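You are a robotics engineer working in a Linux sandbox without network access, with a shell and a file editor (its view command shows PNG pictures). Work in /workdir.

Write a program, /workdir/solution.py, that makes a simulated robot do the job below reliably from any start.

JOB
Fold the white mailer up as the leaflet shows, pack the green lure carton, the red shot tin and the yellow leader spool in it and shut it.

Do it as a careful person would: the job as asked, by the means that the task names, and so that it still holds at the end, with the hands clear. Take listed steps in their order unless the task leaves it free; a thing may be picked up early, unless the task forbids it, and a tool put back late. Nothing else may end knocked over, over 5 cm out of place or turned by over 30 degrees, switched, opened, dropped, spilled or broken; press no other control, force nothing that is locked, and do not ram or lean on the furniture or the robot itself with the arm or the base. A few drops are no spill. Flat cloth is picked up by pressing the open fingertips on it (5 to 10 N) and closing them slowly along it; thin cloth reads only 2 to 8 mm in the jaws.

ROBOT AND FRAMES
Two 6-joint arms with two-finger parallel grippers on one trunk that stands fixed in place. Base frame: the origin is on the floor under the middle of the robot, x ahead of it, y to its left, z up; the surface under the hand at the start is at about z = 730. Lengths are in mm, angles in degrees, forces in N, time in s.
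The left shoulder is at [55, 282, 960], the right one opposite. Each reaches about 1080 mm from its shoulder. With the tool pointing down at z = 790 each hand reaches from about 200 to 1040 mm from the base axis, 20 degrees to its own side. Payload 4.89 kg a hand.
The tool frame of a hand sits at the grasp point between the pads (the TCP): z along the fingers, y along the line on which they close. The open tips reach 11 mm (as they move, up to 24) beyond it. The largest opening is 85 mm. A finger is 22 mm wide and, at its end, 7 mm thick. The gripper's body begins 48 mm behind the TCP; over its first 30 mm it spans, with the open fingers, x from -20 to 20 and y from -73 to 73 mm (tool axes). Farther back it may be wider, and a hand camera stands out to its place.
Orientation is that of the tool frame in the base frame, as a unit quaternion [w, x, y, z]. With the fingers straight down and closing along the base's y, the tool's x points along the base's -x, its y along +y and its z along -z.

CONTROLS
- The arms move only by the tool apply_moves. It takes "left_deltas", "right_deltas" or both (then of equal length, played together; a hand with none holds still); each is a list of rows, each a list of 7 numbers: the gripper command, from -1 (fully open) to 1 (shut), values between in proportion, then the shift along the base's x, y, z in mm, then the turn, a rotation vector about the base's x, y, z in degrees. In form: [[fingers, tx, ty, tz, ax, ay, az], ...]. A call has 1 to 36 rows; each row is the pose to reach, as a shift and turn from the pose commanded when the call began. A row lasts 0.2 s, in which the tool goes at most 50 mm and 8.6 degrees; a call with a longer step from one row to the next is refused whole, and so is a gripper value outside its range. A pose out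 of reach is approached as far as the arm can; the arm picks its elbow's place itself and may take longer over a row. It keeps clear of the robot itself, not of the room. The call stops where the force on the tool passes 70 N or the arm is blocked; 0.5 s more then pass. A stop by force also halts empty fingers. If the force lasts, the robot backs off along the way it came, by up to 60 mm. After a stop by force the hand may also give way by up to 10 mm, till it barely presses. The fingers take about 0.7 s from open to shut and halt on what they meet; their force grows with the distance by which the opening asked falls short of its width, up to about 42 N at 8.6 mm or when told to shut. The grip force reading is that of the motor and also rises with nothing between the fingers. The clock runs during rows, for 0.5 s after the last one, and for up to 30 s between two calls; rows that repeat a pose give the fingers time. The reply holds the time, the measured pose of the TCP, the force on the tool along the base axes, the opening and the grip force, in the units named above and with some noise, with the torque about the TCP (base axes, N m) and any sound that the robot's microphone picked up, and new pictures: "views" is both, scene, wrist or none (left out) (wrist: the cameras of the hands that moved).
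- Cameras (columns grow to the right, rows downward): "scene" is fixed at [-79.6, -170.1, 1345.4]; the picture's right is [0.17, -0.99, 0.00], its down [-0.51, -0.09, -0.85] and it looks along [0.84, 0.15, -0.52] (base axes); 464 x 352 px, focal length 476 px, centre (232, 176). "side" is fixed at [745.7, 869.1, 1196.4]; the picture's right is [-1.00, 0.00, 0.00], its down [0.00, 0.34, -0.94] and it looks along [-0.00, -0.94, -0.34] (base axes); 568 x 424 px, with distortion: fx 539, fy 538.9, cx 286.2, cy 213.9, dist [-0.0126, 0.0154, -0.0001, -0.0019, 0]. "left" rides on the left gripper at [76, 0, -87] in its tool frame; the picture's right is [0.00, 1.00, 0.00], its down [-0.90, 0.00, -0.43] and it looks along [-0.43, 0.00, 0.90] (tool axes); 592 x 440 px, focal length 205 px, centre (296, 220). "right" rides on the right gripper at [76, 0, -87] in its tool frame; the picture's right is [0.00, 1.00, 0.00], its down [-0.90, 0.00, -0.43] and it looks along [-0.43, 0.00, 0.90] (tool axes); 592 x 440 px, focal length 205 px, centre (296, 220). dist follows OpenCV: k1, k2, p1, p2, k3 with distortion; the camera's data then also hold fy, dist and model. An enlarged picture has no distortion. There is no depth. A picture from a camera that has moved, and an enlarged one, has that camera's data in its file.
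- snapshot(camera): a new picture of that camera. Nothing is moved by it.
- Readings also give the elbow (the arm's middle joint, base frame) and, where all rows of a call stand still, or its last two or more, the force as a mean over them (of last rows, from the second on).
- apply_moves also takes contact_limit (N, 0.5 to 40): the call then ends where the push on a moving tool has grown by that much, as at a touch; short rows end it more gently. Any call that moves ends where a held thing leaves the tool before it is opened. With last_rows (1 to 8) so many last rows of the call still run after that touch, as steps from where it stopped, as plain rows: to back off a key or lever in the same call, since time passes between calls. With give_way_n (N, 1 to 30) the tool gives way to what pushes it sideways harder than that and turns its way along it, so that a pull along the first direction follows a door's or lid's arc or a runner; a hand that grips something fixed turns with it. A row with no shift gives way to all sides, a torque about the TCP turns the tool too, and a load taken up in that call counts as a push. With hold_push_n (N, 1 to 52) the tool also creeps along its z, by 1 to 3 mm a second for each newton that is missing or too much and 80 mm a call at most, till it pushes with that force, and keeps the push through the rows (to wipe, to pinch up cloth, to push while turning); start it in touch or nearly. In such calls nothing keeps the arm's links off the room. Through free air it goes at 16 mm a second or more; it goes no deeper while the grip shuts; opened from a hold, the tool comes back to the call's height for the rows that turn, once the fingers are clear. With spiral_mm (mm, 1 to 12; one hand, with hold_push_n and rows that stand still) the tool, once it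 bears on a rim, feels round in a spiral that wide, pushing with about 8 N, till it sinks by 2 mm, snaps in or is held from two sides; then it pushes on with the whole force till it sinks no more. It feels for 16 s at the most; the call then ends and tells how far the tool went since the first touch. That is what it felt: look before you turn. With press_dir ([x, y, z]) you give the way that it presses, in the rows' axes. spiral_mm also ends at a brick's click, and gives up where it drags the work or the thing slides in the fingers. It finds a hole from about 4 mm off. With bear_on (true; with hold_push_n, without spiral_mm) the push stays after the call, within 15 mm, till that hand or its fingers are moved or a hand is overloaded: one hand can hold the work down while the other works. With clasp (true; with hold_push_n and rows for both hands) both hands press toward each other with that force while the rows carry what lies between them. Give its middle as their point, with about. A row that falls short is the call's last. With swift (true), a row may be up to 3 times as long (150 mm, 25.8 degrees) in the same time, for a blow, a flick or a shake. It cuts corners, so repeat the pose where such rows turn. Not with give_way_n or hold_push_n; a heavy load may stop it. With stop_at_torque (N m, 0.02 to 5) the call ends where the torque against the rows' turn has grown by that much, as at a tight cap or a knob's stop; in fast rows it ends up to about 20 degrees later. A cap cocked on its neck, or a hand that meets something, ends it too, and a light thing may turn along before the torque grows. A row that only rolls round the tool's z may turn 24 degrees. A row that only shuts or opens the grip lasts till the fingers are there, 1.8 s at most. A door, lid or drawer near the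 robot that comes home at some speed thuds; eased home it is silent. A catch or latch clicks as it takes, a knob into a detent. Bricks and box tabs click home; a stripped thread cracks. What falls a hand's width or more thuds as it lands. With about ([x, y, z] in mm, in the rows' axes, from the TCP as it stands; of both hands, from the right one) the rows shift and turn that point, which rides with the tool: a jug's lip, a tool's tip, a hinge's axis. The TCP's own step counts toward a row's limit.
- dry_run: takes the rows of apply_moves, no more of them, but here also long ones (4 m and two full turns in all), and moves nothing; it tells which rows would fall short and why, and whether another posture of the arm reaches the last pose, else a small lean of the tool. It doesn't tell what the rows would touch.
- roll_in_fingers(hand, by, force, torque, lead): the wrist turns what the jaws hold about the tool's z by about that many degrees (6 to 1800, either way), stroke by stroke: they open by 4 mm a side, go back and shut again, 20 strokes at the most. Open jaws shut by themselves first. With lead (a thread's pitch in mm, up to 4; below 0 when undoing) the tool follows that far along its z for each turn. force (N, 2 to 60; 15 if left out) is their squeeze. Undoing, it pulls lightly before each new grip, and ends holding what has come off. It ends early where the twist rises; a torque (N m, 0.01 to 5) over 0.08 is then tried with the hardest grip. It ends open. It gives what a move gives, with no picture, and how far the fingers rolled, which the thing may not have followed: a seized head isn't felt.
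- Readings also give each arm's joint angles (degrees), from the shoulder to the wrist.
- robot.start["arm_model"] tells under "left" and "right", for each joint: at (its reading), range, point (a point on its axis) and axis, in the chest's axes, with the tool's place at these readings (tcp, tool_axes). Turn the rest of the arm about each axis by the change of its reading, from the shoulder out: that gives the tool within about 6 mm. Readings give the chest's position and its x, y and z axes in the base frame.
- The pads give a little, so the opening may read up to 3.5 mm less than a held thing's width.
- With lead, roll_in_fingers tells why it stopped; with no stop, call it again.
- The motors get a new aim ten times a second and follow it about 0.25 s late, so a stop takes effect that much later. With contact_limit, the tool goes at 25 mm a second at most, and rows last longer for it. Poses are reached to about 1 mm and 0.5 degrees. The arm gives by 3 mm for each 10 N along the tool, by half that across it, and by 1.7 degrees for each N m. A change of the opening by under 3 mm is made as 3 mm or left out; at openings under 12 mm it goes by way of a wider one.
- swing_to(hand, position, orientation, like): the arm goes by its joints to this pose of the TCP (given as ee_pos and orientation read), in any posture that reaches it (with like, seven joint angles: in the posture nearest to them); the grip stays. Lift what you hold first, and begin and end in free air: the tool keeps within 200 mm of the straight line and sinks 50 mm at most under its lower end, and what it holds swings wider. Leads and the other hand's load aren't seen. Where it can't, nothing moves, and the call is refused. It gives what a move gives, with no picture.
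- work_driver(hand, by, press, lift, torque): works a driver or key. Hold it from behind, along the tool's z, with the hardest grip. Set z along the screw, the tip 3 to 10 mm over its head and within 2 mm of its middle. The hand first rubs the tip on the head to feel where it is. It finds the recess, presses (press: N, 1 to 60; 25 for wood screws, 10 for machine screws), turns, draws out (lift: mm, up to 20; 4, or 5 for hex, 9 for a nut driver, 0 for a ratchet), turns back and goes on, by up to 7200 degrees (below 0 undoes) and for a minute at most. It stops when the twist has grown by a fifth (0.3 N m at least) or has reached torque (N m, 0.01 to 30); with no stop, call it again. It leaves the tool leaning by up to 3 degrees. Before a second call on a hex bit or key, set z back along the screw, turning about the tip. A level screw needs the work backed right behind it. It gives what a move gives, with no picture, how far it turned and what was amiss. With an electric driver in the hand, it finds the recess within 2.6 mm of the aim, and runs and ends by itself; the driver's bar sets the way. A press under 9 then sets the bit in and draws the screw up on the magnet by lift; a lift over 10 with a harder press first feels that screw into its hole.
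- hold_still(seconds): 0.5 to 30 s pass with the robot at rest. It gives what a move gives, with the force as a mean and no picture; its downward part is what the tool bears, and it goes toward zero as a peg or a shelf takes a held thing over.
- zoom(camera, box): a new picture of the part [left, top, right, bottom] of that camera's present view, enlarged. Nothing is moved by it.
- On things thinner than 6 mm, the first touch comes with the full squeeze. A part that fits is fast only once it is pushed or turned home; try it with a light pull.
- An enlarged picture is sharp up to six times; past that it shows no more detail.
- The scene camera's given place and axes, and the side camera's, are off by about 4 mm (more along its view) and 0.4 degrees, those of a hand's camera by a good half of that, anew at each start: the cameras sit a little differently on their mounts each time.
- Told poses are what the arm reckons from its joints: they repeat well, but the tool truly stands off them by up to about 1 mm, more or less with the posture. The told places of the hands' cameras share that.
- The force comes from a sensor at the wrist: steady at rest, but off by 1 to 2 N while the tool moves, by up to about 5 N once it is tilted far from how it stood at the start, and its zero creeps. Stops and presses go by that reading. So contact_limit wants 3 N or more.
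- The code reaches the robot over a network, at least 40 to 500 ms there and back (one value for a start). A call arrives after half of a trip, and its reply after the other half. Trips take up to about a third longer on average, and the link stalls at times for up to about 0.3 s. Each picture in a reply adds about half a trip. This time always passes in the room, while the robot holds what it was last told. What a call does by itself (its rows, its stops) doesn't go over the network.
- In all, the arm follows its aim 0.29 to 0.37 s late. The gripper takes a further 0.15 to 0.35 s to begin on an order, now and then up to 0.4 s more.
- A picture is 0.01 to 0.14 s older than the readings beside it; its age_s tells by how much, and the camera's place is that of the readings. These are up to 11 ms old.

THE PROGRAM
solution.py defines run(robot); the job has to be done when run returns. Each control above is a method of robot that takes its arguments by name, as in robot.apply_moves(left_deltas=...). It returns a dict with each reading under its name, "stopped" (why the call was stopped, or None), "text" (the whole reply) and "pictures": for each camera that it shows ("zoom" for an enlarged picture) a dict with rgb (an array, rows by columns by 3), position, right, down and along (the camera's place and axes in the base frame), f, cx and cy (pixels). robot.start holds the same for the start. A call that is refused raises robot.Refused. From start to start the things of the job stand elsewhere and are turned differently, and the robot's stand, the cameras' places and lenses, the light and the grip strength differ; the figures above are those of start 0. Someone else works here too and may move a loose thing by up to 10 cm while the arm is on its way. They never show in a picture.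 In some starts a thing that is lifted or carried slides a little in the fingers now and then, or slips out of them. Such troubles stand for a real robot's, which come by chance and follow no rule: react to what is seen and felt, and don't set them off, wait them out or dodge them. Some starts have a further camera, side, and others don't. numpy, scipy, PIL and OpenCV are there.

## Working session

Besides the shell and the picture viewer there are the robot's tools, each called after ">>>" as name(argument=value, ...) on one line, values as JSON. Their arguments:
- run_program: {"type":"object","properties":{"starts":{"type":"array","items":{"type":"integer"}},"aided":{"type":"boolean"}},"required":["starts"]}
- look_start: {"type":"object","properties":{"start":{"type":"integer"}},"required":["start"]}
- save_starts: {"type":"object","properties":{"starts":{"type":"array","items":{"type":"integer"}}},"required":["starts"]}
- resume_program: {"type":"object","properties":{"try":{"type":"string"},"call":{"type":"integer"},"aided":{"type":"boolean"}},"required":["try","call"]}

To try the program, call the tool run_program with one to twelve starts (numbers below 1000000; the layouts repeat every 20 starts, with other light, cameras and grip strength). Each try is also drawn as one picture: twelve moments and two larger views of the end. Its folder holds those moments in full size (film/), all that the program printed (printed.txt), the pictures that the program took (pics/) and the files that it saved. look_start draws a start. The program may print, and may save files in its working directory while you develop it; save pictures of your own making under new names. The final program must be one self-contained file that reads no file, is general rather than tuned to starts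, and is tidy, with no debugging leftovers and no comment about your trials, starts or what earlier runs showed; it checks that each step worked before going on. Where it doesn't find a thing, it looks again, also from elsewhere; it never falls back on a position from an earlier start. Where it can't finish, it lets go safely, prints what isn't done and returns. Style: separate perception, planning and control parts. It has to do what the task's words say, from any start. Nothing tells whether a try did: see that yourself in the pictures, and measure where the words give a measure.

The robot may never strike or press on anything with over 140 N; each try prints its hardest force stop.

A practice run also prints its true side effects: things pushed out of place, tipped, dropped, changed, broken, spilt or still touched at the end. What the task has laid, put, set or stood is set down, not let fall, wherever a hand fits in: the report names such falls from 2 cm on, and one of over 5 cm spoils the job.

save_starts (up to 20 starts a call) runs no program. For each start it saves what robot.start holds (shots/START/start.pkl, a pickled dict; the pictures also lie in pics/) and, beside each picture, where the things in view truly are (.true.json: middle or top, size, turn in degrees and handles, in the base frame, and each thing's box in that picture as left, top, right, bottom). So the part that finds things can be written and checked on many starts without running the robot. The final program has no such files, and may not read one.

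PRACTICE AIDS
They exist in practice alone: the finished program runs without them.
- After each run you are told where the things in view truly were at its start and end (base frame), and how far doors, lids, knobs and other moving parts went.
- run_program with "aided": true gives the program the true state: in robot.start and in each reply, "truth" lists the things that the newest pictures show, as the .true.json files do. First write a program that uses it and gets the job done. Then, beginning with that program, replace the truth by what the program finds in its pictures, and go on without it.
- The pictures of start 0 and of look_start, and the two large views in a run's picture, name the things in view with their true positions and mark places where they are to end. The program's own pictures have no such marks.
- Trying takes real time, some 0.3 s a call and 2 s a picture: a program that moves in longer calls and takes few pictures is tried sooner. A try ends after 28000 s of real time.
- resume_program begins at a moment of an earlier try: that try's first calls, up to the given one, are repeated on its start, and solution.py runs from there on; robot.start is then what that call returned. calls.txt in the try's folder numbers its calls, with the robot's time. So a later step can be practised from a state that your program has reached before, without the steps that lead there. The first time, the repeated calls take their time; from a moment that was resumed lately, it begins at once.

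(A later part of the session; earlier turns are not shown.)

```bash
cd /workdir; cat src/c_plan.py
```

```text
# ======================================================================================================================
# Planning: the hands' paths, in the mailer's frame. Paths for a side are laid out on the right and mirrored.
# ======================================================================================================================

TIP, WRIST = 24.0, 266.0        # from the shut fingertips back to the TCP and to the wrist
RIGHTWARD, BACKWARD, LEFTWARD, FORWARD = 0, 90, 180, -90
LID_HINGE = vec(0, 58.6, RIM)
SET_ROWS = 11                   # rows for which a crease is held over-folded


class Way(namedtuple('Way', 'tip axes width', defaults=(0,))):
    """A pose of a hand and the opening of its jaws."""

    def moved(self, *offset):
        return self._replace(tip=self.tip + vec(*offset))

    def drawn_back(self, distance):
        return self.moved(*(-distance * self.axes[:, 2]))

    def opened(self, width):
        return self._replace(width=width)

    def turned(self, turn, about):
        return Way(about + turn @ (self.tip - about), turn @ self.axes, self.width)

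    def tcp(self):
        return self.tip - TIP * self.axes[:, 2]

    def in_base(self, frame):
        return Way(frame.to_base(self.tip), frame.axes @ self.axes, self.width)

    def out_of_base(self, frame):
        return Way(frame.from_base(self.tip), frame.axes.T @ self.axes, self.width)

    def on(self, side):
        flip = vec(side, 1, 1)
        return Way(self.tip * flip, flip[:, None] * self.axes * vec(1, side, 1), self.width)


def on(side, path):
    return [way.on(side) for way in path]


def over_and_back(fold, back_to):
    """A fold, held while the crease takes its set, and the same way back as far as one of its poses."""
    return fold + fold[-1:] * SET_ROWS + fold[back_to:-1][::-1]


def upright(camera, lean_x=0, lean_y=0):
    """Tool axes with the fingers down and the camera toward a heading, then the body leaning toward +x and +y."""
    axes = np.column_stack([heading(camera), np.cross(-Z, heading(camera)), -Z])
    lean = np.hypot(lean_x, lean_y)
    return rot(vec(-lean_y, lean_x, 0), lean) @ axes if lean else axes


def at(x, y, z, camera, lean_x=0, lean_y=0, width=0):
    return Way(vec(x, y, z), upright(camera, lean_x, lean_y), width)


def shortfall(width):
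    """How far the fingertips stay behind the shut ones at this opening."""
    return 56.75 - np.sqrt(57.15 ** 2 - (width / 2 - 5.6) ** 2)


def pad_at(point, axes, width, toward):
    """The pose that puts the inner edge of the open fingertip that lies toward a direction on a point."""
    return Way(point + axes[:, 2] * shortfall(width) - axes[:, 1] * np.sign(axes[:, 1] @ toward) * width / 2, axes, width)


def along_panel(outward, angle, up=Z):
    """For a panel folded by an angle: the way out from its crease, and the normal of its outer face."""
    c, s = cos_sin(angle)
    return c * outward + s * up, s * outward - c * up


def on_face(hinge, outward, radius, angle, off=MID):
    out, normal = along_panel(outward, angle)
    return hinge + radius * out + off * normal


FINGERS = np.array([(a * (11 if back <= 40 else 19.5), b * np.interp(back, (7, 7.01, 40, 48, 80), (6.5, 13, 13, 30, 60)), -back)
                    for back in (*range(101), 7.01) for a in (-1, 1) for b in (-1, 1)])


def touching(hinge, out, normal, radius, axes, length, depth=100, gap=MID):
    """The pose in which the first `depth` mm of the shut fingers touch a panel, their tips `radius` from its crease."""
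    points = FINGERS[-FINGERS[:, 2] <= depth] @ axes.T
    points = points[radius + points @ out <= length]
    return Way(hinge + radius * out + normal * (gap + np.max(-points @ normal)), axes)


SURVEY = ({LEFT: at(-150, -10, 180, LEFTWARD, width=85), RIGHT: at(110, 50, 170, RIGHTWARD, width=85)},
          {LEFT: at(-130, -20, 150, FORWARD, width=85), RIGHT: at(110, 30, 150, FORWARD, width=85)})
OVER = {LEFT: at(-150, -50, 170, -135, width=85), RIGHT: at(180, 40, 170, RIGHTWARD, width=85)}


# ---- Front and back wall ---------------------------------------------------------------------------------------------

FRONT_GRIP = at(-30, -HY, 30, LEFTWARD, -15)
DRAG = at(0, 45, 9, RIGHTWARD)
PRESS_FLOOR = at(-8, 40, 9, RIGHTWARD, 26, 24)
PRESS_BACK = at(60, 106, 10, RIGHTWARD, 28, 22)
BACK_OVERFOLD = 164


def leaned(grip, angle):
    """The hand that pinches the front wall, with the wall leaning outward by an angle."""
    return grip.turned(rot(X, angle), vec(0, -HY, MID))


def front_grasp(angle):
    """The left hand takes the front wall that stands at an angle, and sets it upright."""
    grip = leaned(FRONT_GRIP, 90 - angle)
    upward = [leaned(FRONT_GRIP, lean) for lean in np.linspace(90 - angle, 0, 6)]
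    return [grip.drawn_back(60).opened(36)] * 2 + [grip.opened(36)] + [grip] * 4 + upward


def front_lift():
    """A pad drags the front wall's edge up by friction; the jaws then straddle the wall. Gives the four legs."""
    hinge, axes = vec(*FRONT_GRIP.tip[:2], MID), upright(LEFTWARD, 0, -5)
    edge = hinge - vec(0, WALL, MID)

    def pad(point, axes=axes):
        return pad_at(point, axes, 60, -Y)

    def peel(angle):
        preload = np.interp(angle, (20, 90), (11, 7))
        return pad(on_face(hinge, -Y, WALL - preload, angle, 0) - Z * (MID + 2.5) * cos_sin(angle)[0])

    approach = [pad(edge + vec(0, -6, 90)), pad(edge + vec(0, -6, 6))]
    catch = [pad(edge + vec(0, -5, -2.5)), pad(edge + vec(0, -2, -2.5))] + [peel(a) for a in (0, 0, 0, 3, 6, 10, 15, 22)]
    swing = [peel(a) for a in (32, 45, 58, 70, 80, 90)]
    straddle = [pad(on_face(hinge, -Y, r, a) - drop * Z) for r, a, drop in
                ((63, 70, 0), (68, 50, 0), (76, 36, 0), (76, 22, 0), (63, 42, 12))]
    straddle += [pad(on_face(hinge, -Y, WALL, 62) - 20 * Z, FRONT_GRIP.axes), FRONT_GRIP.opened(60)]
    return approach, catch, swing, straddle + [FRONT_GRIP] * 4


def floor_swing(grip, angle, lean):
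    """The left hand with the floor swung up about the back crease; at the top the hand leans forward by `lean`."""
    c, s = cos_sin(angle)
    return leaned(grip, lean * angle / 98).moved(0, 2 * HY * (1 - c), 2 * HY * s)


def on_back(radius, angle, off, lean):
    """The right hand's fingertips on the back wall's outer face."""
    return Way(on_face(vec(25, HY, MID), Y, radius, angle, off), upright(RIGHTWARD, 0, lean))


def back_fold(start):
    """The right hand lifts the lid from `start` degrees and over-folds the back wall. Gives the four legs."""
    hinge, length = vec(35, HY, MID), WALL + LID + TUCK

    def under_edge(angle, lean, beyond=0):
        axes = upright(RIGHTWARD, 0, lean)
        finger = 26 * axes[:, 2] + 11 * np.sign(axes[1, 1]) * axes[:, 1]
        return Way(on_face(hinge, Y, length - 3 + beyond, angle, 0) + finger, axes)

    first = under_edge(start - 8, 0, 14)
    approach = [first.moved(100, 0, 50), first.moved(60, 0, 0), first]
    lift = [under_edge(a, lean) for a, lean in ((start - 4, 0), (46, 0), (56, 8), (66, 18)) if a >= start - 4]
    lift += [touching(hinge, *along_panel(Y, a), r, upright(RIGHTWARD, 0, lean), length)
             for r, a, lean in ((170, 72, 30), (130, 80, 38), (85, 88, 42), (52, 94, 42))]
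    over = [on_back(*k) for k in ((55, 115, 6, 42), (56, 130, 5, 40), (56, 142, 4, 36), (56, 152, 4, 34),
                                  (56, BACK_OVERFOLD, 4, 34))]
    release = [on_back(*k) for k in ((56, 140, 4, 38), (55, 120, 6, 44), (52, 100, 8, 50), (46, 80, 14, 58))]
    return approach, lift, over, release + [at(110, 110, 30, RIGHTWARD, 20, 54), at(165, 110, 35, -15, 26, 30)]


# ---- Ears and side walls ---------------------------------------------------------------------------------------------

def ear_way(end, angle, radius, height, camera, lean_x, lean_y, gap=MID):
    """Shut fingers on the back (end 1) or front (end -1) ear, folded by an angle."""
    hinge = vec(EAR_X, end * HY + 0.1 * height * (end > 0), height)
    way = touching(hinge, *along_panel(X, angle, -end * Y), radius, upright(camera, lean_x, lean_y), 51, 54 - height, gap)
    return Way(vec(*way.tip[:2], height), way.axes)


def back_ear(side):
    fold = [ear_way(1, *k) for k in (
        (-42, 46, 32, -30, 32, -16, 6), (-20, 46, 30, -30, 30, -18), (0, 46, 26, -30, 30, -18),
        (30, 44, 20, -40, 26, -16), (60, 42, 16, -55, 20, -14),
        (90, 40, 12, -70, 12, -12), (120, 38, 10, -85, 6, -12), (145, 38, 10, -90, 4, -12), (172, 38, 10, -90, 4, -12))]
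    leave = [at(112, 12, 14, FORWARD, 8, -5), at(122, 0, 75, FORWARD, 5)]
    return on(side, [fold[0].moved(25, -20, 43), fold[0].moved(25, 0, 8)] + over_and_back(fold, 5) + leave)


def front_ear(side):
    fold = [ear_way(-1, *k) for k in (
        (-12, 40, 28, -90, 5, 0, 6), (0, 40, 26, -90, 5, 0), (30, 40, 22, -90, 5, 0), (60, 40, 20, -90, 5, 0),
        (90, 38, 18, -90, 5, 0), (120, 36, 16, -90, 5, 4), (145, 36, 16, -90, 5, 10), (168, 36, 16, -90, 5, 12))]
    leave = [at(115, -20, 22, FORWARD, 5)] + [at(150, -30, 110, FORWARD, 5, -5)] * 2
    return on(side, [fold[0].moved(0, 0, 47)] + over_and_back(fold, 4) + leave)


def holding_side(side):
    return at(EAR_X, 0, 30, FORWARD).on(side)


def side_raise(side, grip):
    """The other hand tips the mailer so that the fingers get under the flat side flap, which they raise and bend over.

    Gives the legs as pairs of paths, for the working and the holding hand.
    """
    if side == RIGHT:
        pivot, axis, tip = vec(0, HY, MID), -X, 33

        def holder(share):
            front = vec(0, -HY, MID)
            return grip.moved(*(pivot + rot(axis, tip * share) @ (front - pivot) - front))
    else:
        pivot, axis, tip = vec(-HX, 0, 0), -Y, 10

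        def holder(share):
            return grip.on(LEFT).turned(rot(axis, tip * share), pivot).on(LEFT)

    hinge = vec(HX, 0, MID)

    def under_edge(share, angle, radius=103):
        axes = upright(FORWARD, 0, -38)
        edge = pivot + rot(axis, tip * share) @ (on_face(hinge - 52 * Y, X, radius, angle) - pivot)
        return Way(edge + 22 * axes[:, 2] + 11 * axes[:, 0] + 10 * X, axes)

    def on_flap(angle, lean, y, radius=108):
        return touching(hinge + y * Y, *along_panel(X, angle), radius, upright(FORWARD, 0, -lean), 130, 30)

    def bend(angle, lean, y, radius=42):
        c, s = cos_sin(angle / 2)
        crease = vec(HX - STRIP * s, y, RIM + STRIP * c)
        return touching(crease, *along_panel(X, 90 + angle), radius, upright(FORWARD, 0, -lean), 61, 30)

    start = under_edge(1, 0)
    enter = [Way(vec(190, -70, 130), start.axes), start.moved(0, -35, 10), start.moved(0, -35, -9), start.moved(0, 0, -9)]
    stages = ((0.94, 3), (0.76, 12), (0.52, 24), (0.24, 37), (0, 50))
    over = [under_edge(0, 64, 112), on_flap(78, 36, -38, 102), on_flap(92, 30, -30),
            bend(25, 24, -22), bend(45, 16, -14), bend(62, 8, -6), bend(78, 0, 0, 40)]
    return ((on(side, enter), [holder(0), holder(1)]),
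            (on(side, [under_edge(*k) for k in stages]), [holder(share) for share, _ in stages]),
            (on(side, over), [holder(0)]))


def side_roll(side, height):
    """The jaws open over the bent flap, roll it in, and squeeze it against the ears. Gives the two legs."""
    def jaws(x, z, lean=0, width=None, squeeze=0):
        c, s = cos_sin(lean)
        width = width or (95 - x + min(37, 66 - z) * s) / c
        return pad_at(vec(x, 0, z), upright(FORWARD, -lean), width, -X).opened(width - squeeze)

    roll = [jaws(49, height, 0, width) for width in (8, 16, 24, 32, 40, 48, 56, 62, 66, 66)]
    roll += [jaws(*k) for k in ((50, 56, 0, 66), (50, 55, 0, 60), (50, 54, 0, 53), (50, 52), (51, 45, 3), (52, 38, 6),
                                (56, 32, 10), *[(61, 27, 10)] * 3, (67, 25, 10), *[(72, 25, 10)] * 3)]
    squeeze = [jaws(77, 26, 9, squeeze=3)] * 4 + [jaws(81, 27, 5, squeeze=6)] * 4
    return on(side, roll), on(side, squeeze)


def side_seat(side, height):
    """The jaws close lightly on the rolled wall and slide down it, which drags its tabs into their slots."""
    grip = holding_side(side).moved(0, 0, height - 30).opened(7.5)
    return [grip] * 4 + [grip.moved(0, 0, -depth) for depth in (4, 8, 12, 15, 18, 20, 20, 20)]


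def side_flatten(side):
    """The jaws let go of the side wall and the shut fingertips press its top level."""
    top = holding_side(side).moved(0, 0, 50)
    press = [top.moved(0, 0, -depth) for depth in (0, 0, 12, 19, 25, 25, 25)]
    return [top.moved(0, 0, -58).opened(20)] * 3 + [top.opened(20)] + press + [top.moved(0, 0, 5)]


def side_grasp(side):
    grip = holding_side(side)
    return [grip.moved(0, 0, 55).opened(30)] * 3 + [grip.opened(30)] + [grip] * 4


def slide(way, dx, dy, turn):
    """A hand goes along as the mailer is slid over the table, lifted just enough to run freely."""
    shares = np.linspace(0, 1, int(max(np.hypot(dx, dy) / 25, abs(turn) / 6)) + 2)
    path = [way.turned(rot(Z, turn * share), 0 * Z).moved(dx * share, dy * share, 4) for share in shares]
    return path + [path[-1].moved(0, 0, -4)] * 2


# ---- Items -----------------------------------------------------------------------------------------------------------

Grasp = namedtuple('Grasp', 'way span effort')
CARRY_LOW, CARRY_HIGH = 32, 88


def item_grasps(item):
    """Ways to take an item, in its own frame: the pose with the jaws open, the width they meet, how awkward it is."""
    grasps = []
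    for camera in range(0, 360, 20 if item.is_round else 90):
        span = item.length if camera % 180 else item.width
        if span > 70:
            continue
        for lean, tilt, play in product((0, -8, 8, -16, 16, -24, 24, -32), (0, -8, 8), (26, 14)):
            axes = rot(Z, camera) @ upright(RIGHTWARD, lean, tilt)
            lowest = 11 * cos_sin(abs(lean))[1] + (span + play) / 2 * cos_sin(abs(tilt))[1]
            way = Way(vec(0, 0, 4 + lowest) + axes[:, 2] * shortfall(span), axes, min(span + play, 85))
            effort = 0.25 * abs(lean) + 2.5 * abs(tilt) + 0.4 * (26 - play) + 0.2 * (span - item.width)
            grasps.append(Grasp(way, span, effort))
    return grasps


def in_mailer(grasp, turn, height):
    """The pose that holds the item in the mailer's middle, its foot at a height."""
    return grasp.way.turned(rot(Z, turn), 0 * Z).moved(0, 0, height).opened(grasp.span - 9)


# ---- Lid: its angle is taken from the shut lid, a tuck's from the lid's plane ------------------------------------------

TOWARD_LID = at(160, 60, 260, RIGHTWARD, 12, 15, 60)
TOWARD_TUCK = at(150, -30, 230, RIGHTWARD, 20, -12, 40)
BESIDE_LID = at(165, -10, 190, -45, width=85)
BEFORE_LID = at(-40, -70, 250, LEFTWARD, width=85)


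def lid_turn(lid):
    return rot(X, 90 - lid)


def on_lid(lid, x, inward, radius):
    return LID_HINGE + lid_turn(lid) @ vec(x, -inward, radius)


def holding_tuck(side, lid, tuck=0, press=0):
    """A hand pinching the tuck flap from beyond its edge, pressing the lid toward its hinge by `press` mm."""
    turn = lid_turn(lid - tuck)
    return Way(on_lid(lid, 45, 0, LID - press) + turn @ (36 * Z), turn @ upright(RIGHTWARD, 20)).on(side)


def tuck_grasp(side, lid, width, tuck=0):
    grip = holding_tuck(side, lid, tuck)
    return [grip.moved(*(lid_turn(lid - tuck) @ (47 * Z))).opened(width)] * 2 + [grip.opened(width)] + [grip] * 4


def wing_fold(side, lid):
    """Gives the legs toward a wing, through its over-fold and away."""
    turn = lid_turn(lid)

    def push(angle, radius, lean_x, lean_y, gap=MID):
        out, normal = along_panel(turn @ X, angle, turn @ -Y)
        return touching(on_lid(lid, LID_X, 0, 62), out, normal, radius, turn @ upright(FORWARD, lean_x, -lean_y), 53, 28, gap)

    fold = [push(*k) for k in ((-28, 42, 20, 0, 5), (0, 42, 20, 0), (30, 42, 20, 5), (60, 42, 20, 12), (90, 40, 18, 20),
                               (120, 40, 15, 28), (150, 40, 12, 34), (176, 40, 12, 36))]
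    approach = [at(160, 20, 230, FORWARD, 8), fold[0].moved(*(turn @ vec(40, 0, 60)))]
    leave = [push(65, 50, 20, 12, 6), Way(on_lid(lid, 150, 50, 130), fold[3].axes)]
    return on(side, approach), on(side, over_and_back(fold, 4)), on(side, leave)


BACKSTOP = [at(185, 40, 190, RIGHTWARD, 0, 0, 70), at(150, 130, 80, BACKWARD, 0, 42, 70),
            at(0, 110, 60, BACKWARD, 0, 42, 70), at(0, 64, 36, BACKWARD, 0, 42, 70)]
BACKSTOP_PLAY = 3               # how far the mailer slides before its back wall bears on the backstop


def tuck_fold():
    """The left hand twists the tuck flap in, brings the lid forward and lets go. Gives the two legs."""
    twist = [holding_tuck(LEFT, lid, tuck, 2) for lid, tuck in ((80, 12), (84, 30), (90, 48), (97, 66), (104, 84))]
    twist += [holding_tuck(LEFT, 110, 103, 2)] * 6
    back = [holding_tuck(LEFT, *k) for k in ((100, 92), (85, 76), (70, 62), (58, 52), (58, 52), (70, 56), (80, 56))]
    free = back[-1].opened(30)
    return twist, back + [free] * 3 + [free.moved(*(lid_turn(80 - 56) @ (44 * Z)))]


def astride(lid, tuck):
    """Open jaws astride the tuck's crease, one fingertip on the lid and one on the tuck flap."""
    on_top, on_tuck = on_lid(lid, 0, -MID, LID - 26), on_lid(lid, 0, 0, LID) + lid_turn(lid - tuck) @ vec(0, MID, 32)
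    width, across = np.linalg.norm(on_top - on_tuck), unit(on_top - on_tuck)
    if across[2] < 0:
        return pad_at(on_tuck, upright(LEFTWARD), min(width, 38), -Y)
    return pad_at(on_tuck, np.column_stack([-X, across, np.cross(-X, across)]), width, -Y)


def lid_shut(lid, tuck):
    """The left hand steers the tuck flap in behind the front wall and presses the lid down. Gives the three legs."""
    first = astride(lid, tuck)
    steer = [astride(*k) for k in ((74, 75), (65, 92), (55, 108), *[(45, 118)] * 4, (35, 120), *[(24, 116)] * 3)
             if k[0] < lid]
    press = [pad_at(on_lid(angle, 0, -MID, LID - 26), upright(LEFTWARD, 0, -lean), width, Y) for angle, lean, width in
             ((22, 20, 48), (16, 10, 54), (8, 5, 54), (0, 0, 54), *[(-2, 0, 54)] * 4)]
    return [first._replace(tip=BEFORE_LID.tip), first.moved(0, 0, 30), first], steer, press
```

```bash
cd /workdir; cat src/d_choose.py src/e_arms.py dev/hook.py
```

```text
# ---- Where to work: reach and room -------------------------------------------------------------------------------------

def hand_balls(way):
    """Balls (middle, radius) that make up a hand: the fingers, their knuckles, the body, the camera, the wrist."""
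    half = way.width / 2
    parts = [(0, s * y, back + shortfall(way.width) * (back < 50), radius) for s in (-1, 1) for y, back, radius in
             ((half + 2, 8, 9), (half + 4, 30, 13), (22 + half / 2, 58, 18), (40 + half / 4, 80, 21))]
    parts += [(0, 0, 125, 44), (0, 0, 190, 46), (72, 0, 122, 34), (0, 0, WRIST, 62)]
    return [(*(way.tip + way.axes @ (x, y, -back)), radius) for x, y, back, radius in parts]


class Planner:
    """Rates paths by reach and by the room round them, and so chooses where the mailer is to stand."""

    NEAREST, FARTHEST = 294, 890        # the wrist's range from the axis of its arm
    ASKEW = 30                          # how far the mailer may stand turned against the table

    def __init__(self, start):
        chest = np.array(start['chest position'])
        self.shoulders = {side: chest + start['arm_model'][NAME[side]]['point'][0] for side in NAME}
        self.table, self.items = None, {}

    def strain(self, side, wrists):
        """By how much the worst of these wrist places is out of easy reach."""
        arm = wrists - self.shoulders[side]
        excess = np.maximum(self.NEAREST - np.linalg.norm(arm[..., :2], axis=-1), np.linalg.norm(arm, axis=-1) - self.FARTHEST)
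        return np.maximum(excess.max(-1), 0)

    def within_reach(self, side, way, frame):
        """A pose in free air, shifted toward or away from the arm until it is in easy reach."""
        arm = frame.to_base(way.drawn_back(WRIST).tip) - self.shoulders[side]
        out = np.linalg.norm(arm[:2])
        wanted = np.clip(out, self.NEAREST, np.sqrt(self.FARTHEST ** 2 - arm[2] ** 2))
        return way.moved(*(vec(*arm[:2], 0) * (wanted / out - 1)) @ frame.axes)

    def roll(self, side, way):
        """The wrist's roll in a pose of the base frame: 0 with the camera toward the arm's own axis."""
        home, camera = self.shoulders[side] - way.drawn_back(WRIST).tip, np.cross(way.axes[:, 1], -Z)
        return wrap(np.degrees(np.arctan2(camera[1], camera[0]) - np.arctan2(home[1], home[0])))

    def from_items(self, points):
        gaps = [np.full(points.shape[:-1], np.inf)]
        for item, frame in self.items.items():
            x, y, z = np.moveaxis(abs(frame.from_base(points)), -1, 0)
            across = [np.hypot(x, y) - item.width / 2] if item.is_round else [x - item.length / 2, y - item.width / 2]
            gaps.append(box_distance(*across, z - item.height))
        return np.min(gaps, 0)

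    def hand_cost(self, side, path, place):
        """The cost of a path that `place` takes to the base frame, in one or several ways."""
        balls = np.array([ball for way in path for ball in hand_balls(way)])
        middles, radii = place(balls[:, :3]), balls[:, 3]
        trunk = box_distance(middles[..., 0] - 120, middles[..., 2] - TABLE - 80)
        return (3 * self.strain(side, place(np.array([way.drawn_back(WRIST).tip for way in path])))
                + 2 * overlap(self.table.from_leaflet(middles) - radii, 12)
                + 2 * overlap(self.from_items(middles) - radii, 8) + 2 * overlap(trunk - radii, 10)
                + 0.5 * overlap(self.table.before_far_edge(middles) - radii, 0))

    def card_cost(self, states, place):
        card = place(np.vstack([card_points(angles) for angles in states]))
        floor = place(np.insert(PANELS['floor'].outline, 2, 0, 1))
        return (1.5 * overlap(self.from_items(card), 6) + overlap(self.table.from_leaflet(card), 8)
                + 3 * overlap(self.table.inside(floor), 12))

    def cost(self, frames, paths, states):
        def place(points):
            return np.array([frame.to_base(points) for frame in frames])

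        return self.card_cost(states, place) + sum(self.hand_cost(side, path, place) for side, path in paths.items())

    def best_stand(self, mailer, paths, states, may_turn=True):
        """The shift and turn by which the mailer is best slid for these paths and these sets of crease angles."""
        paths = {side: list({way.tip.tobytes(): way for way in path}.values()) for side, path in paths.items()}
        best = np.zeros(3)
        for steps, count in ((vec(36, 36, 16), 3), (vec(14, 14, 6), 2), (vec(6, 6, 3), 1)):
            moves = best + steps * (1, 1, may_turn) * (np.indices((2 * count + 1,) * 3).reshape(3, -1).T - count)
            halfway = [mailer.frame.moved(*move / 2) for move in moves]
            costs = (self.cost([mailer.frame.moved(*move) for move in moves], paths, states)
                     + self.cost(halfway, {}, [mailer.angles]) / 2
                     + 0.05 * np.hypot(*moves.T[:2]) + 0.15 * abs(moves[:, 2]) + 3 * moves.any(1)
                     + np.maximum(abs(wrap(mailer.frame.yaw + moves[:, 2] - self.table.frame.yaw)) - self.ASKEW, 0))
            best = moves[costs.argmin()]
        return best

    def best_grasp(self, item, place, mailer, height):
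        """The grasp of an item that lies at `place`, and its turn in the mailer, for the left hand."""
        def cost(grasp, turn):
            take, put = grasp.way.in_base(place), in_mailer(grasp, turn, height).opened(grasp.span + 6)
            rolls = self.roll(LEFT, take), self.roll(LEFT, put.in_base(mailer.frame))
            balls = np.array(hand_balls(take.out_of_base(mailer.frame)) + hand_balls(put))
            return (self.hand_cost(LEFT, [take, take.moved(0, 0, CARRY_LOW)], np.asarray) + grasp.effort
                    + 3 * self.strain(LEFT, mailer.frame.to_base(put.drawn_back(WRIST).tip)[None])
                    + 2 * overlap(from_tray(balls[:, :3]) - balls[:, 3], 0)
                    + 2 * max(np.max(np.abs(rolls)) - 150, 0) + 0.04 * abs(rolls[0] - rolls[1]))

        return min(product(item_grasps(item), (0, 180)), key=lambda choice: cost(*choice))


def from_tray(points):
    """Distance from the walls of the folded mailer and from its lid, which leans back."""
    x, y, z = abs(points[:, 0]), points[:, 1], points[:, 2]
    walls = np.maximum(box_distance(x - 96, abs(y) - 58, z - 66), -box_distance(x - 84, abs(y) - 54))
    _, inward, radius = ((points - LID_HINGE) @ lid_turn(120)).T
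    return np.minimum(walls, box_distance(x - 135, abs(inward) - 2, abs(radius - 83) - 83))


def overlap(gaps, margin):
    return np.maximum(margin - gaps.min(-1), 0)


# ======================================================================================================================
# Control: the arms
# ======================================================================================================================

class Failure(Exception):
    """A step that could not be done."""


class Arms:
    """Plays paths on the robot and reads its senses. `aims` holds the commanded poses, in the base frame."""

    def __init__(self, robot):
        self.robot, self.reply, self.heard = robot, robot.start, ''
        self.aims = {side: self.measured(side) for side in NAME}

    def width(self, side):
        return self.reply[f'{NAME[side]}_grip_width']

    def pinching(self, side):
        """Whether the jaws are shut on one to three layers of card."""
        return 1.2 < self.width(side) < 13.5

    def force(self, side):
        return np.array(self.reply[f'{NAME[side]}_wrist_force'])

    def measured(self, side):
        axes = Rotation.from_quat(np.roll(self.reply[f'{NAME[side]}_orientation'], -1)).as_matrix()
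        return Way(self.reply[f'{NAME[side]}_ee_pos'] + TIP * axes[:, 2], axes, min(self.width(side), 85))

    def aim(self, side, frame):
        return self.aims[side].out_of_base(frame)

    def take_stock(self, side):
        """Takes the measured pose as the commanded one, as the robot does after a stop."""
        self.aims[side] = self.measured(side).opened(self.aims[side].width)

    def rows(self, paths, step, turn):
        """Splits paths of the base frame into rows that the hands play together."""
        rows, last = {side: [] for side in paths}, dict(self.aims)
        for index in range(max(map(len, paths.values()), default=0)):
            goals = {side: path[min(index, len(path) - 1)] for side, path in paths.items()}
            turns = {side: Rotation.from_matrix(goals[side].axes @ last[side].axes.T) for side in paths}
            count = int(np.ceil(max(max(np.linalg.norm(goals[side].tip - last[side].tip) / step,
                                        np.degrees(turns[side].magnitude()) / turn, 0.5) for side in paths) - 1e-6))
            for side, goal in goals.items():
                rows[side] += [Way(last[side].tip + (goal.tip - last[side].tip) * share,
                                   Rotation.from_rotvec(turns[side].as_rotvec() * share).as_matrix() @ last[side].axes,
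                                   goal.width) for share in np.arange(1, count + 1) / count]
            last |= goals
        return rows

    def send(self, rows, **options):
        for side, ways in rows.items():
            aim = self.aims[side]
            options[f'{NAME[side]}_deltas'] = [
                [float(np.clip(1 - 2 * way.width / 85, -1, 1)), *(way.tcp() - aim.tcp()).tolist(),
                 *Rotation.from_matrix(way.axes @ aim.axes.T).as_rotvec(degrees=True).tolist()] for way in ways]
        self.reply = self.robot.apply_moves(**options)
        self.heard += self.reply.get('heard') or ''
        self.aims |= {side: ways[-1] for side, ways in rows.items()}

    def move(self, frame, paths, step=40, turn=8, carrying=False, **options):
        """Plays paths given in a frame, `step` mm a row at most. Tells whether a touch or a lost load ended them."""
        rows = self.rows({side: [way.in_base(frame) for way in path] for side, path in paths.items()}, step, turn)
        while rows and all(rows.values()):
            self.send({side: ways[:36] for side, ways in rows.items()}, **options)
            text = self.reply['text']
            if not self.reply['stopped'] and 'out of reach' not in text:
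                rows = {side: ways[36:] for side, ways in rows.items()}
                continue
            row = re.search(r'(?:stopped in|arm can:) row (\d+)', text)
            played = int(row.group(1)) if row else 1
            for side, ways in rows.items():
                self.aims[side] = self.measured(side).opened(ways[played - 1].width)
            if 'as much as was asked' in text or (carrying and 'left the tool' in text):
                return True
            if 'left the tool' not in text:
                raise Failure('an arm could not follow its path')
            rows = self.rows({side: ways[played - 1:] for side, ways in rows.items()}, 45, 8.5)
        return False

    def press(self, side, force):
        """Presses straight down and keeps pressing while the other hand works."""
        self.send({side: [self.aims[side]] * 5}, hold_push_n=force, bear_on=True, press_dir=[0, 0, -1])
        self.take_stock(side)

    def lift_off(self, side, frame):
        """Ends a press."""
        self.move(frame, {side: [self.aim(side, frame).moved(0, 0, rise) for rise in (25, 30, 30)]}, 45)
        self.take_stock(side)

    def look(self, *cameras):
        return [View(camera, self.robot.snapshot(camera=camera)['pictures'][camera]) for camera in cameras]


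# ---------------------------------------------------------------- dev hook
import pickle, base64, zlib, traceback
np.set_printoptions(precision=1, suppress=True, linewidth=200)
CREASE={'back wall':'back','front wall':'front','lid':'lid','tuck flap':'tuck'}
for _s in ('left','right'): CREASE|={f'{_s} {a}':f'{_s} {b}' for a,b in (('front ear','front ear'),('back ear','back ear'),('lid wing','wing'),('outer wall','outer'),('wall top','top'),('inner wall','inner'))}
def short(n): return ''.join(w[0] for w in n.split()).upper() if ' ' in n else n[:2]
class _LC:
    def look_closer(self, view, centre, radius, mount):
        """An enlarged picture of what lies round a point in a fixed camera's view."""
        size = vec(*view.blue.shape[::-1])
        half = np.minimum(size / 2, size / size[1] * radius * view.data['f'] / np.linalg.norm(centre - view.position))
        middle = np.clip(view.project(centre, mount), half, size - half)
        box = [int(v) for v in (*(middle - half), *(middle + half))]
        return View(view.camera, self.robot.zoom(camera=view.camera, box=box)['pictures']['zoom'])
Arms.look_closer=_LC.look_closer
class Spy:
    def __init__(s,r,k=0): s._r=r; s.k=k; s.moved=-1; s.truth={}; s.t=r.start.get('time_s',0); s.note(r.start); s.log=open('moves.txt','w')
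    def note(s,rep):
        for t in rep.get('truth') or []: s.truth[t['name']]=(t,s.k)
    def __getattr__(s,n):
        v=getattr(s._r,n)
        if n in ('start','Refused'): return v
        def f(**kw):
            s.k+=1; rep=v(**kw); s.note(rep); s.t=rep.get('time_s',s.t)
            if n=='apply_moves':
                s.moved=s.k; x=[l[:230] for l in rep['text'].split('\n') if 'out of reach' in l or l.startswith('stopped')]
                m=f'   !{s.k} '+(rep.get('heard') or '')+' '.join(x)
                if x or rep.get('heard'): s.log.write(m+'\n')
                if x and 'as much as was asked' not in x[0] and not('left the tool' in x[0] and s.step[:4] in('lock','shut')) or rep.get('heard') not in (None,'','click, click'): print(m[:170])
            return rep
        return f
    def fresh(s): return {n:t for n,(t,k) in s.truth.items() if k>getattr(s,'moved',-1)}
def true_mailer(T,old):
    P=[];B=[]; ang={CREASE[n[13:]]:t['now'] for n,t in T.items() if n[13:] in CREASE and 'now' in t}
    for n,loc in (('back wall',(0,HY)),('front wall',(0,-HY)),('right outer wall',(HX,0)),('left outer wall',(-HX,0))):
        if 'white mailer '+n in T: P.append(loc); B.append(T['white mailer '+n]['pivot'][:2])
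    if 'white mailer' in T: P.append((0,0)); B.append(T['white mailer']['centre'][:2])
    if len(P)<3: return Mailer(old.frame,old.angles|ang),ang
    P=np.array(P,float);B=np.array(B,float);a=P-P.mean(0);b=B-B.mean(0)
    th=np.degrees(np.arctan2((a[:,0]*b[:,1]-a[:,1]*b[:,0]).sum(),(a*b).sum()))
    return Mailer(Frame(*(B.mean(0)-rot(Z,th)[:2,:2]@P.mean(0)),th),old.angles|ang),ang
def fr(f): return (f.x,f.y,f.yaw)
def show(a): return ' '.join(f'{short(n)}{v:.0f}' for n,v in a.items() if abs(v)>1.5)
def dump_state(job):
    P=job.planner; t=P.table
    d=dict(frame=fr(job.mailer.frame),angles=job.mailer.angles,mounts=job.eyes.mounts,aims={s:tuple(w) for s,w in job.arms.aims.items()},stack=job.stack,
      items={i.name:fr(f) for i,f in P.items.items()},shoulders=P.shoulders,table=dict(frame=fr(t.frame),low=t.low,high=t.high,leaflet=t.leaflet,glow=t.grid.low),
      reply={k:v for k,v in job.arms.reply.items() if k not in('pictures','truth','arm_model')},first=[(v.camera,{k:(x if k!='rgb' else np.zeros_like(x)) for k,x in v.data.items()}) for v in job.first_views])
    return base64.b64encode(zlib.compress(pickle.dumps(d))).decode()
def load_state(robot,txt):
    d=pickle.loads(zlib.decompress(base64.b64decode(txt))); job=DevJob.__new__(DevJob)
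    job.arms=Arms.__new__(Arms); job.arms.robot=robot; job.arms.reply=d['reply']; job.arms.heard=''; job.arms.aims={s:Way(*w) for s,w in d['aims'].items()}
    job.eyes=Eyes(); job.eyes.mounts=d['mounts']; P=job.planner=Planner.__new__(Planner); P.shoulders=d['shoulders']; P.items={i:Frame(*d['items'][i.name]) for i in ITEMS if i.name in d['items']}
    t=P.table=Table.__new__(Table); x=d['table']; t.frame=Frame(*x['frame']); t.low,t.high,t.leaflet=x['low'],x['high'],x['leaflet']; t.grid=Grid(x['glow'],x['glow']+1400,4)
    job.mailer=Mailer(Frame(*d['frame']),d['angles']); job.stack=d['stack']; job.load=None; job.first_views=[View(*v) for v in d['first']]
    return job
class DevJob(Job):
    def move(self,paths,step=40,**o):
        try: return Job.move(self,paths,step,**o)
        finally:
            A=self.arms; R=A.robot; F=self.mailer.frame
            R.log.write(f'{R.k} t{R.t:.1f} '+' | '.join(f"{NAME[s][0]}{'*' if s in paths else ' '}{A.measured(s).out_of_base(F).tip} e{A.measured(s).out_of_base(F).tip-A.aim(s,F).tip} F{A.force(s)@F.axes} w{A.width(s)}" for s in NAME)+'\n'); R.log.flush()
    def slide_for(self,*a):
        f=self.mailer.frame; Job.slide_for(self,*a)
        if f is not self.mailer.frame: self.arms.robot.log.write(f'   slide {f.offset(self.mailer.frame).round()}\n')
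    def inspect(self,*creases,**kw):
        R=self.arms.robot; old=Mailer(self.mailer.frame,self.mailer.angles); views=[]; look=self.arms.look
        def spy_look(*c): v=look(*c); views.extend(v); return v
        self.arms.look=spy_look; out=None
        try:
            if USE_TRUTH: self.arms.look('left','right')
            else: out=Job.inspect(self,*creases,**kw)
        finally: del self.arms.look
        if ZOOM:
            sc=[v for v in self.first_views if v.camera=='scene'][0]; views.append(self.arms.look_closer(sc,old.frame.to_base(vec(0,30,70)),170,np.zeros(6)))
        true,ang=true_mailer(R.fresh(),old)
        pickle.dump(dict(views=[(v.camera,v.data) for v in views],old=(fr(old.frame),old.angles),true=(fr(true.frame),true.angles),seen=ang,mounts=self.eyes.mounts,creases=creases,step=R.step,things=R.fresh()),open(f'look{R.k:03d}.pkl','wb'))
        msg=f'   look{R.k} reckon{true.frame.offset(old.frame)}'
        if USE_TRUTH: self.mailer=true; out=old.frame.distance(true.frame)
        else: msg+=f' | vision{true.frame.offset(self.mailer.frame)} '+' '.join(f'{short(c)}{self.mailer.angles.get(c,0):.0f}({ang.get(c,np.nan):.0f})' for c in creases)+f' a{self.eyes.agreement(self.mailer,views[:2]):.2f}'
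        R.log.write(msg+' || '+show(ang)+'\n')
        odd=true.frame.distance(old.frame)>5 or true.frame.distance(self.mailer.frame)>4 or any(abs(ang[c]-self.mailer.angles[c])>6 or abs(ang[c]-old.angles.get(c,0))>8 for c in creases if c in ang)
        if odd: print(msg)
        return out
def run(robot):
    st=globals().get('STATE'); R=Spy(robot,st['k'] if st else 0); job=load_state(R,st['state']) if st else DevJob(R); states={}; marks=[]
    for i,(name,step) in enumerate(job.steps()):
        if st and i<st['step']: continue
        if i>=UNTIL: break
        R.step=name
        if job.mailer:
            states[i]=dict(k=R.k,step=i,state=dump_state(job)); pickle.dump(states,open('states.pkl','wb'))
        R.log.write(f'--- {i} {name}\n'); marks.append(f'{i}@{R.k}')
        for left in range(TRIES-1,-1,-1):
            try: step(); break
            except Exception as e:
                print('FAILED',name,R.k,repr(e)[:200],[f'{f.name}:{f.lineno}' for f in traceback.extract_tb(e.__traceback__)][1:])
                if job.mailer:
                    vs=job.arms.look('scene','left','right'); t,a=true_mailer(R.fresh(),job.mailer); print('   now',t.frame.offset(job.mailer.frame),show(a),[job.arms.width(s) for s in NAME])
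                if not isinstance(e,(Failure,robot.Refused)) or not left: print(*marks); return
                with suppress(Failure,robot.Refused): job.withdraw(True)
    print(*marks)
    print('END',R.k,R.t)
def resumed(robot,k,**aims):
    R=Spy(robot,k); job=load_state(R,STATE['state']); R.step='exp'
    if 'left_ee_pos' in robot.start: job.arms.reply=robot.start
    for s in NAME:
        if NAME[s] in aims: job.arms.aims[s]=aims[NAME[s]].in_base(job.mailer.frame)
    return job
def peek(job,tag,cams=('scene',),only=''):
    A=job.arms; A.look(*cams); t,a=true_mailer(A.robot.fresh(),job.mailer); F=job.mailer.frame
    print(tag,f'@{A.robot.k}',F.offset(t.frame),' '.join(f'{short(n)}{v:.1f}' for n,v in a.items() if only in n and abs(v)>1.5),'|',' | '.join(f"{A.measured(s).out_of_base(F).tip} F{A.force(s)@F.axes} w{A.width(s)}" for s in NAME))
def closeup(job,point,radius=90,cam='scene'):
    v=[v for v in job.first_views if v.camera==cam][0]; return job.arms.look_closer(v,job.mailer.frame.to_base(point),radius,np.zeros(6))
```

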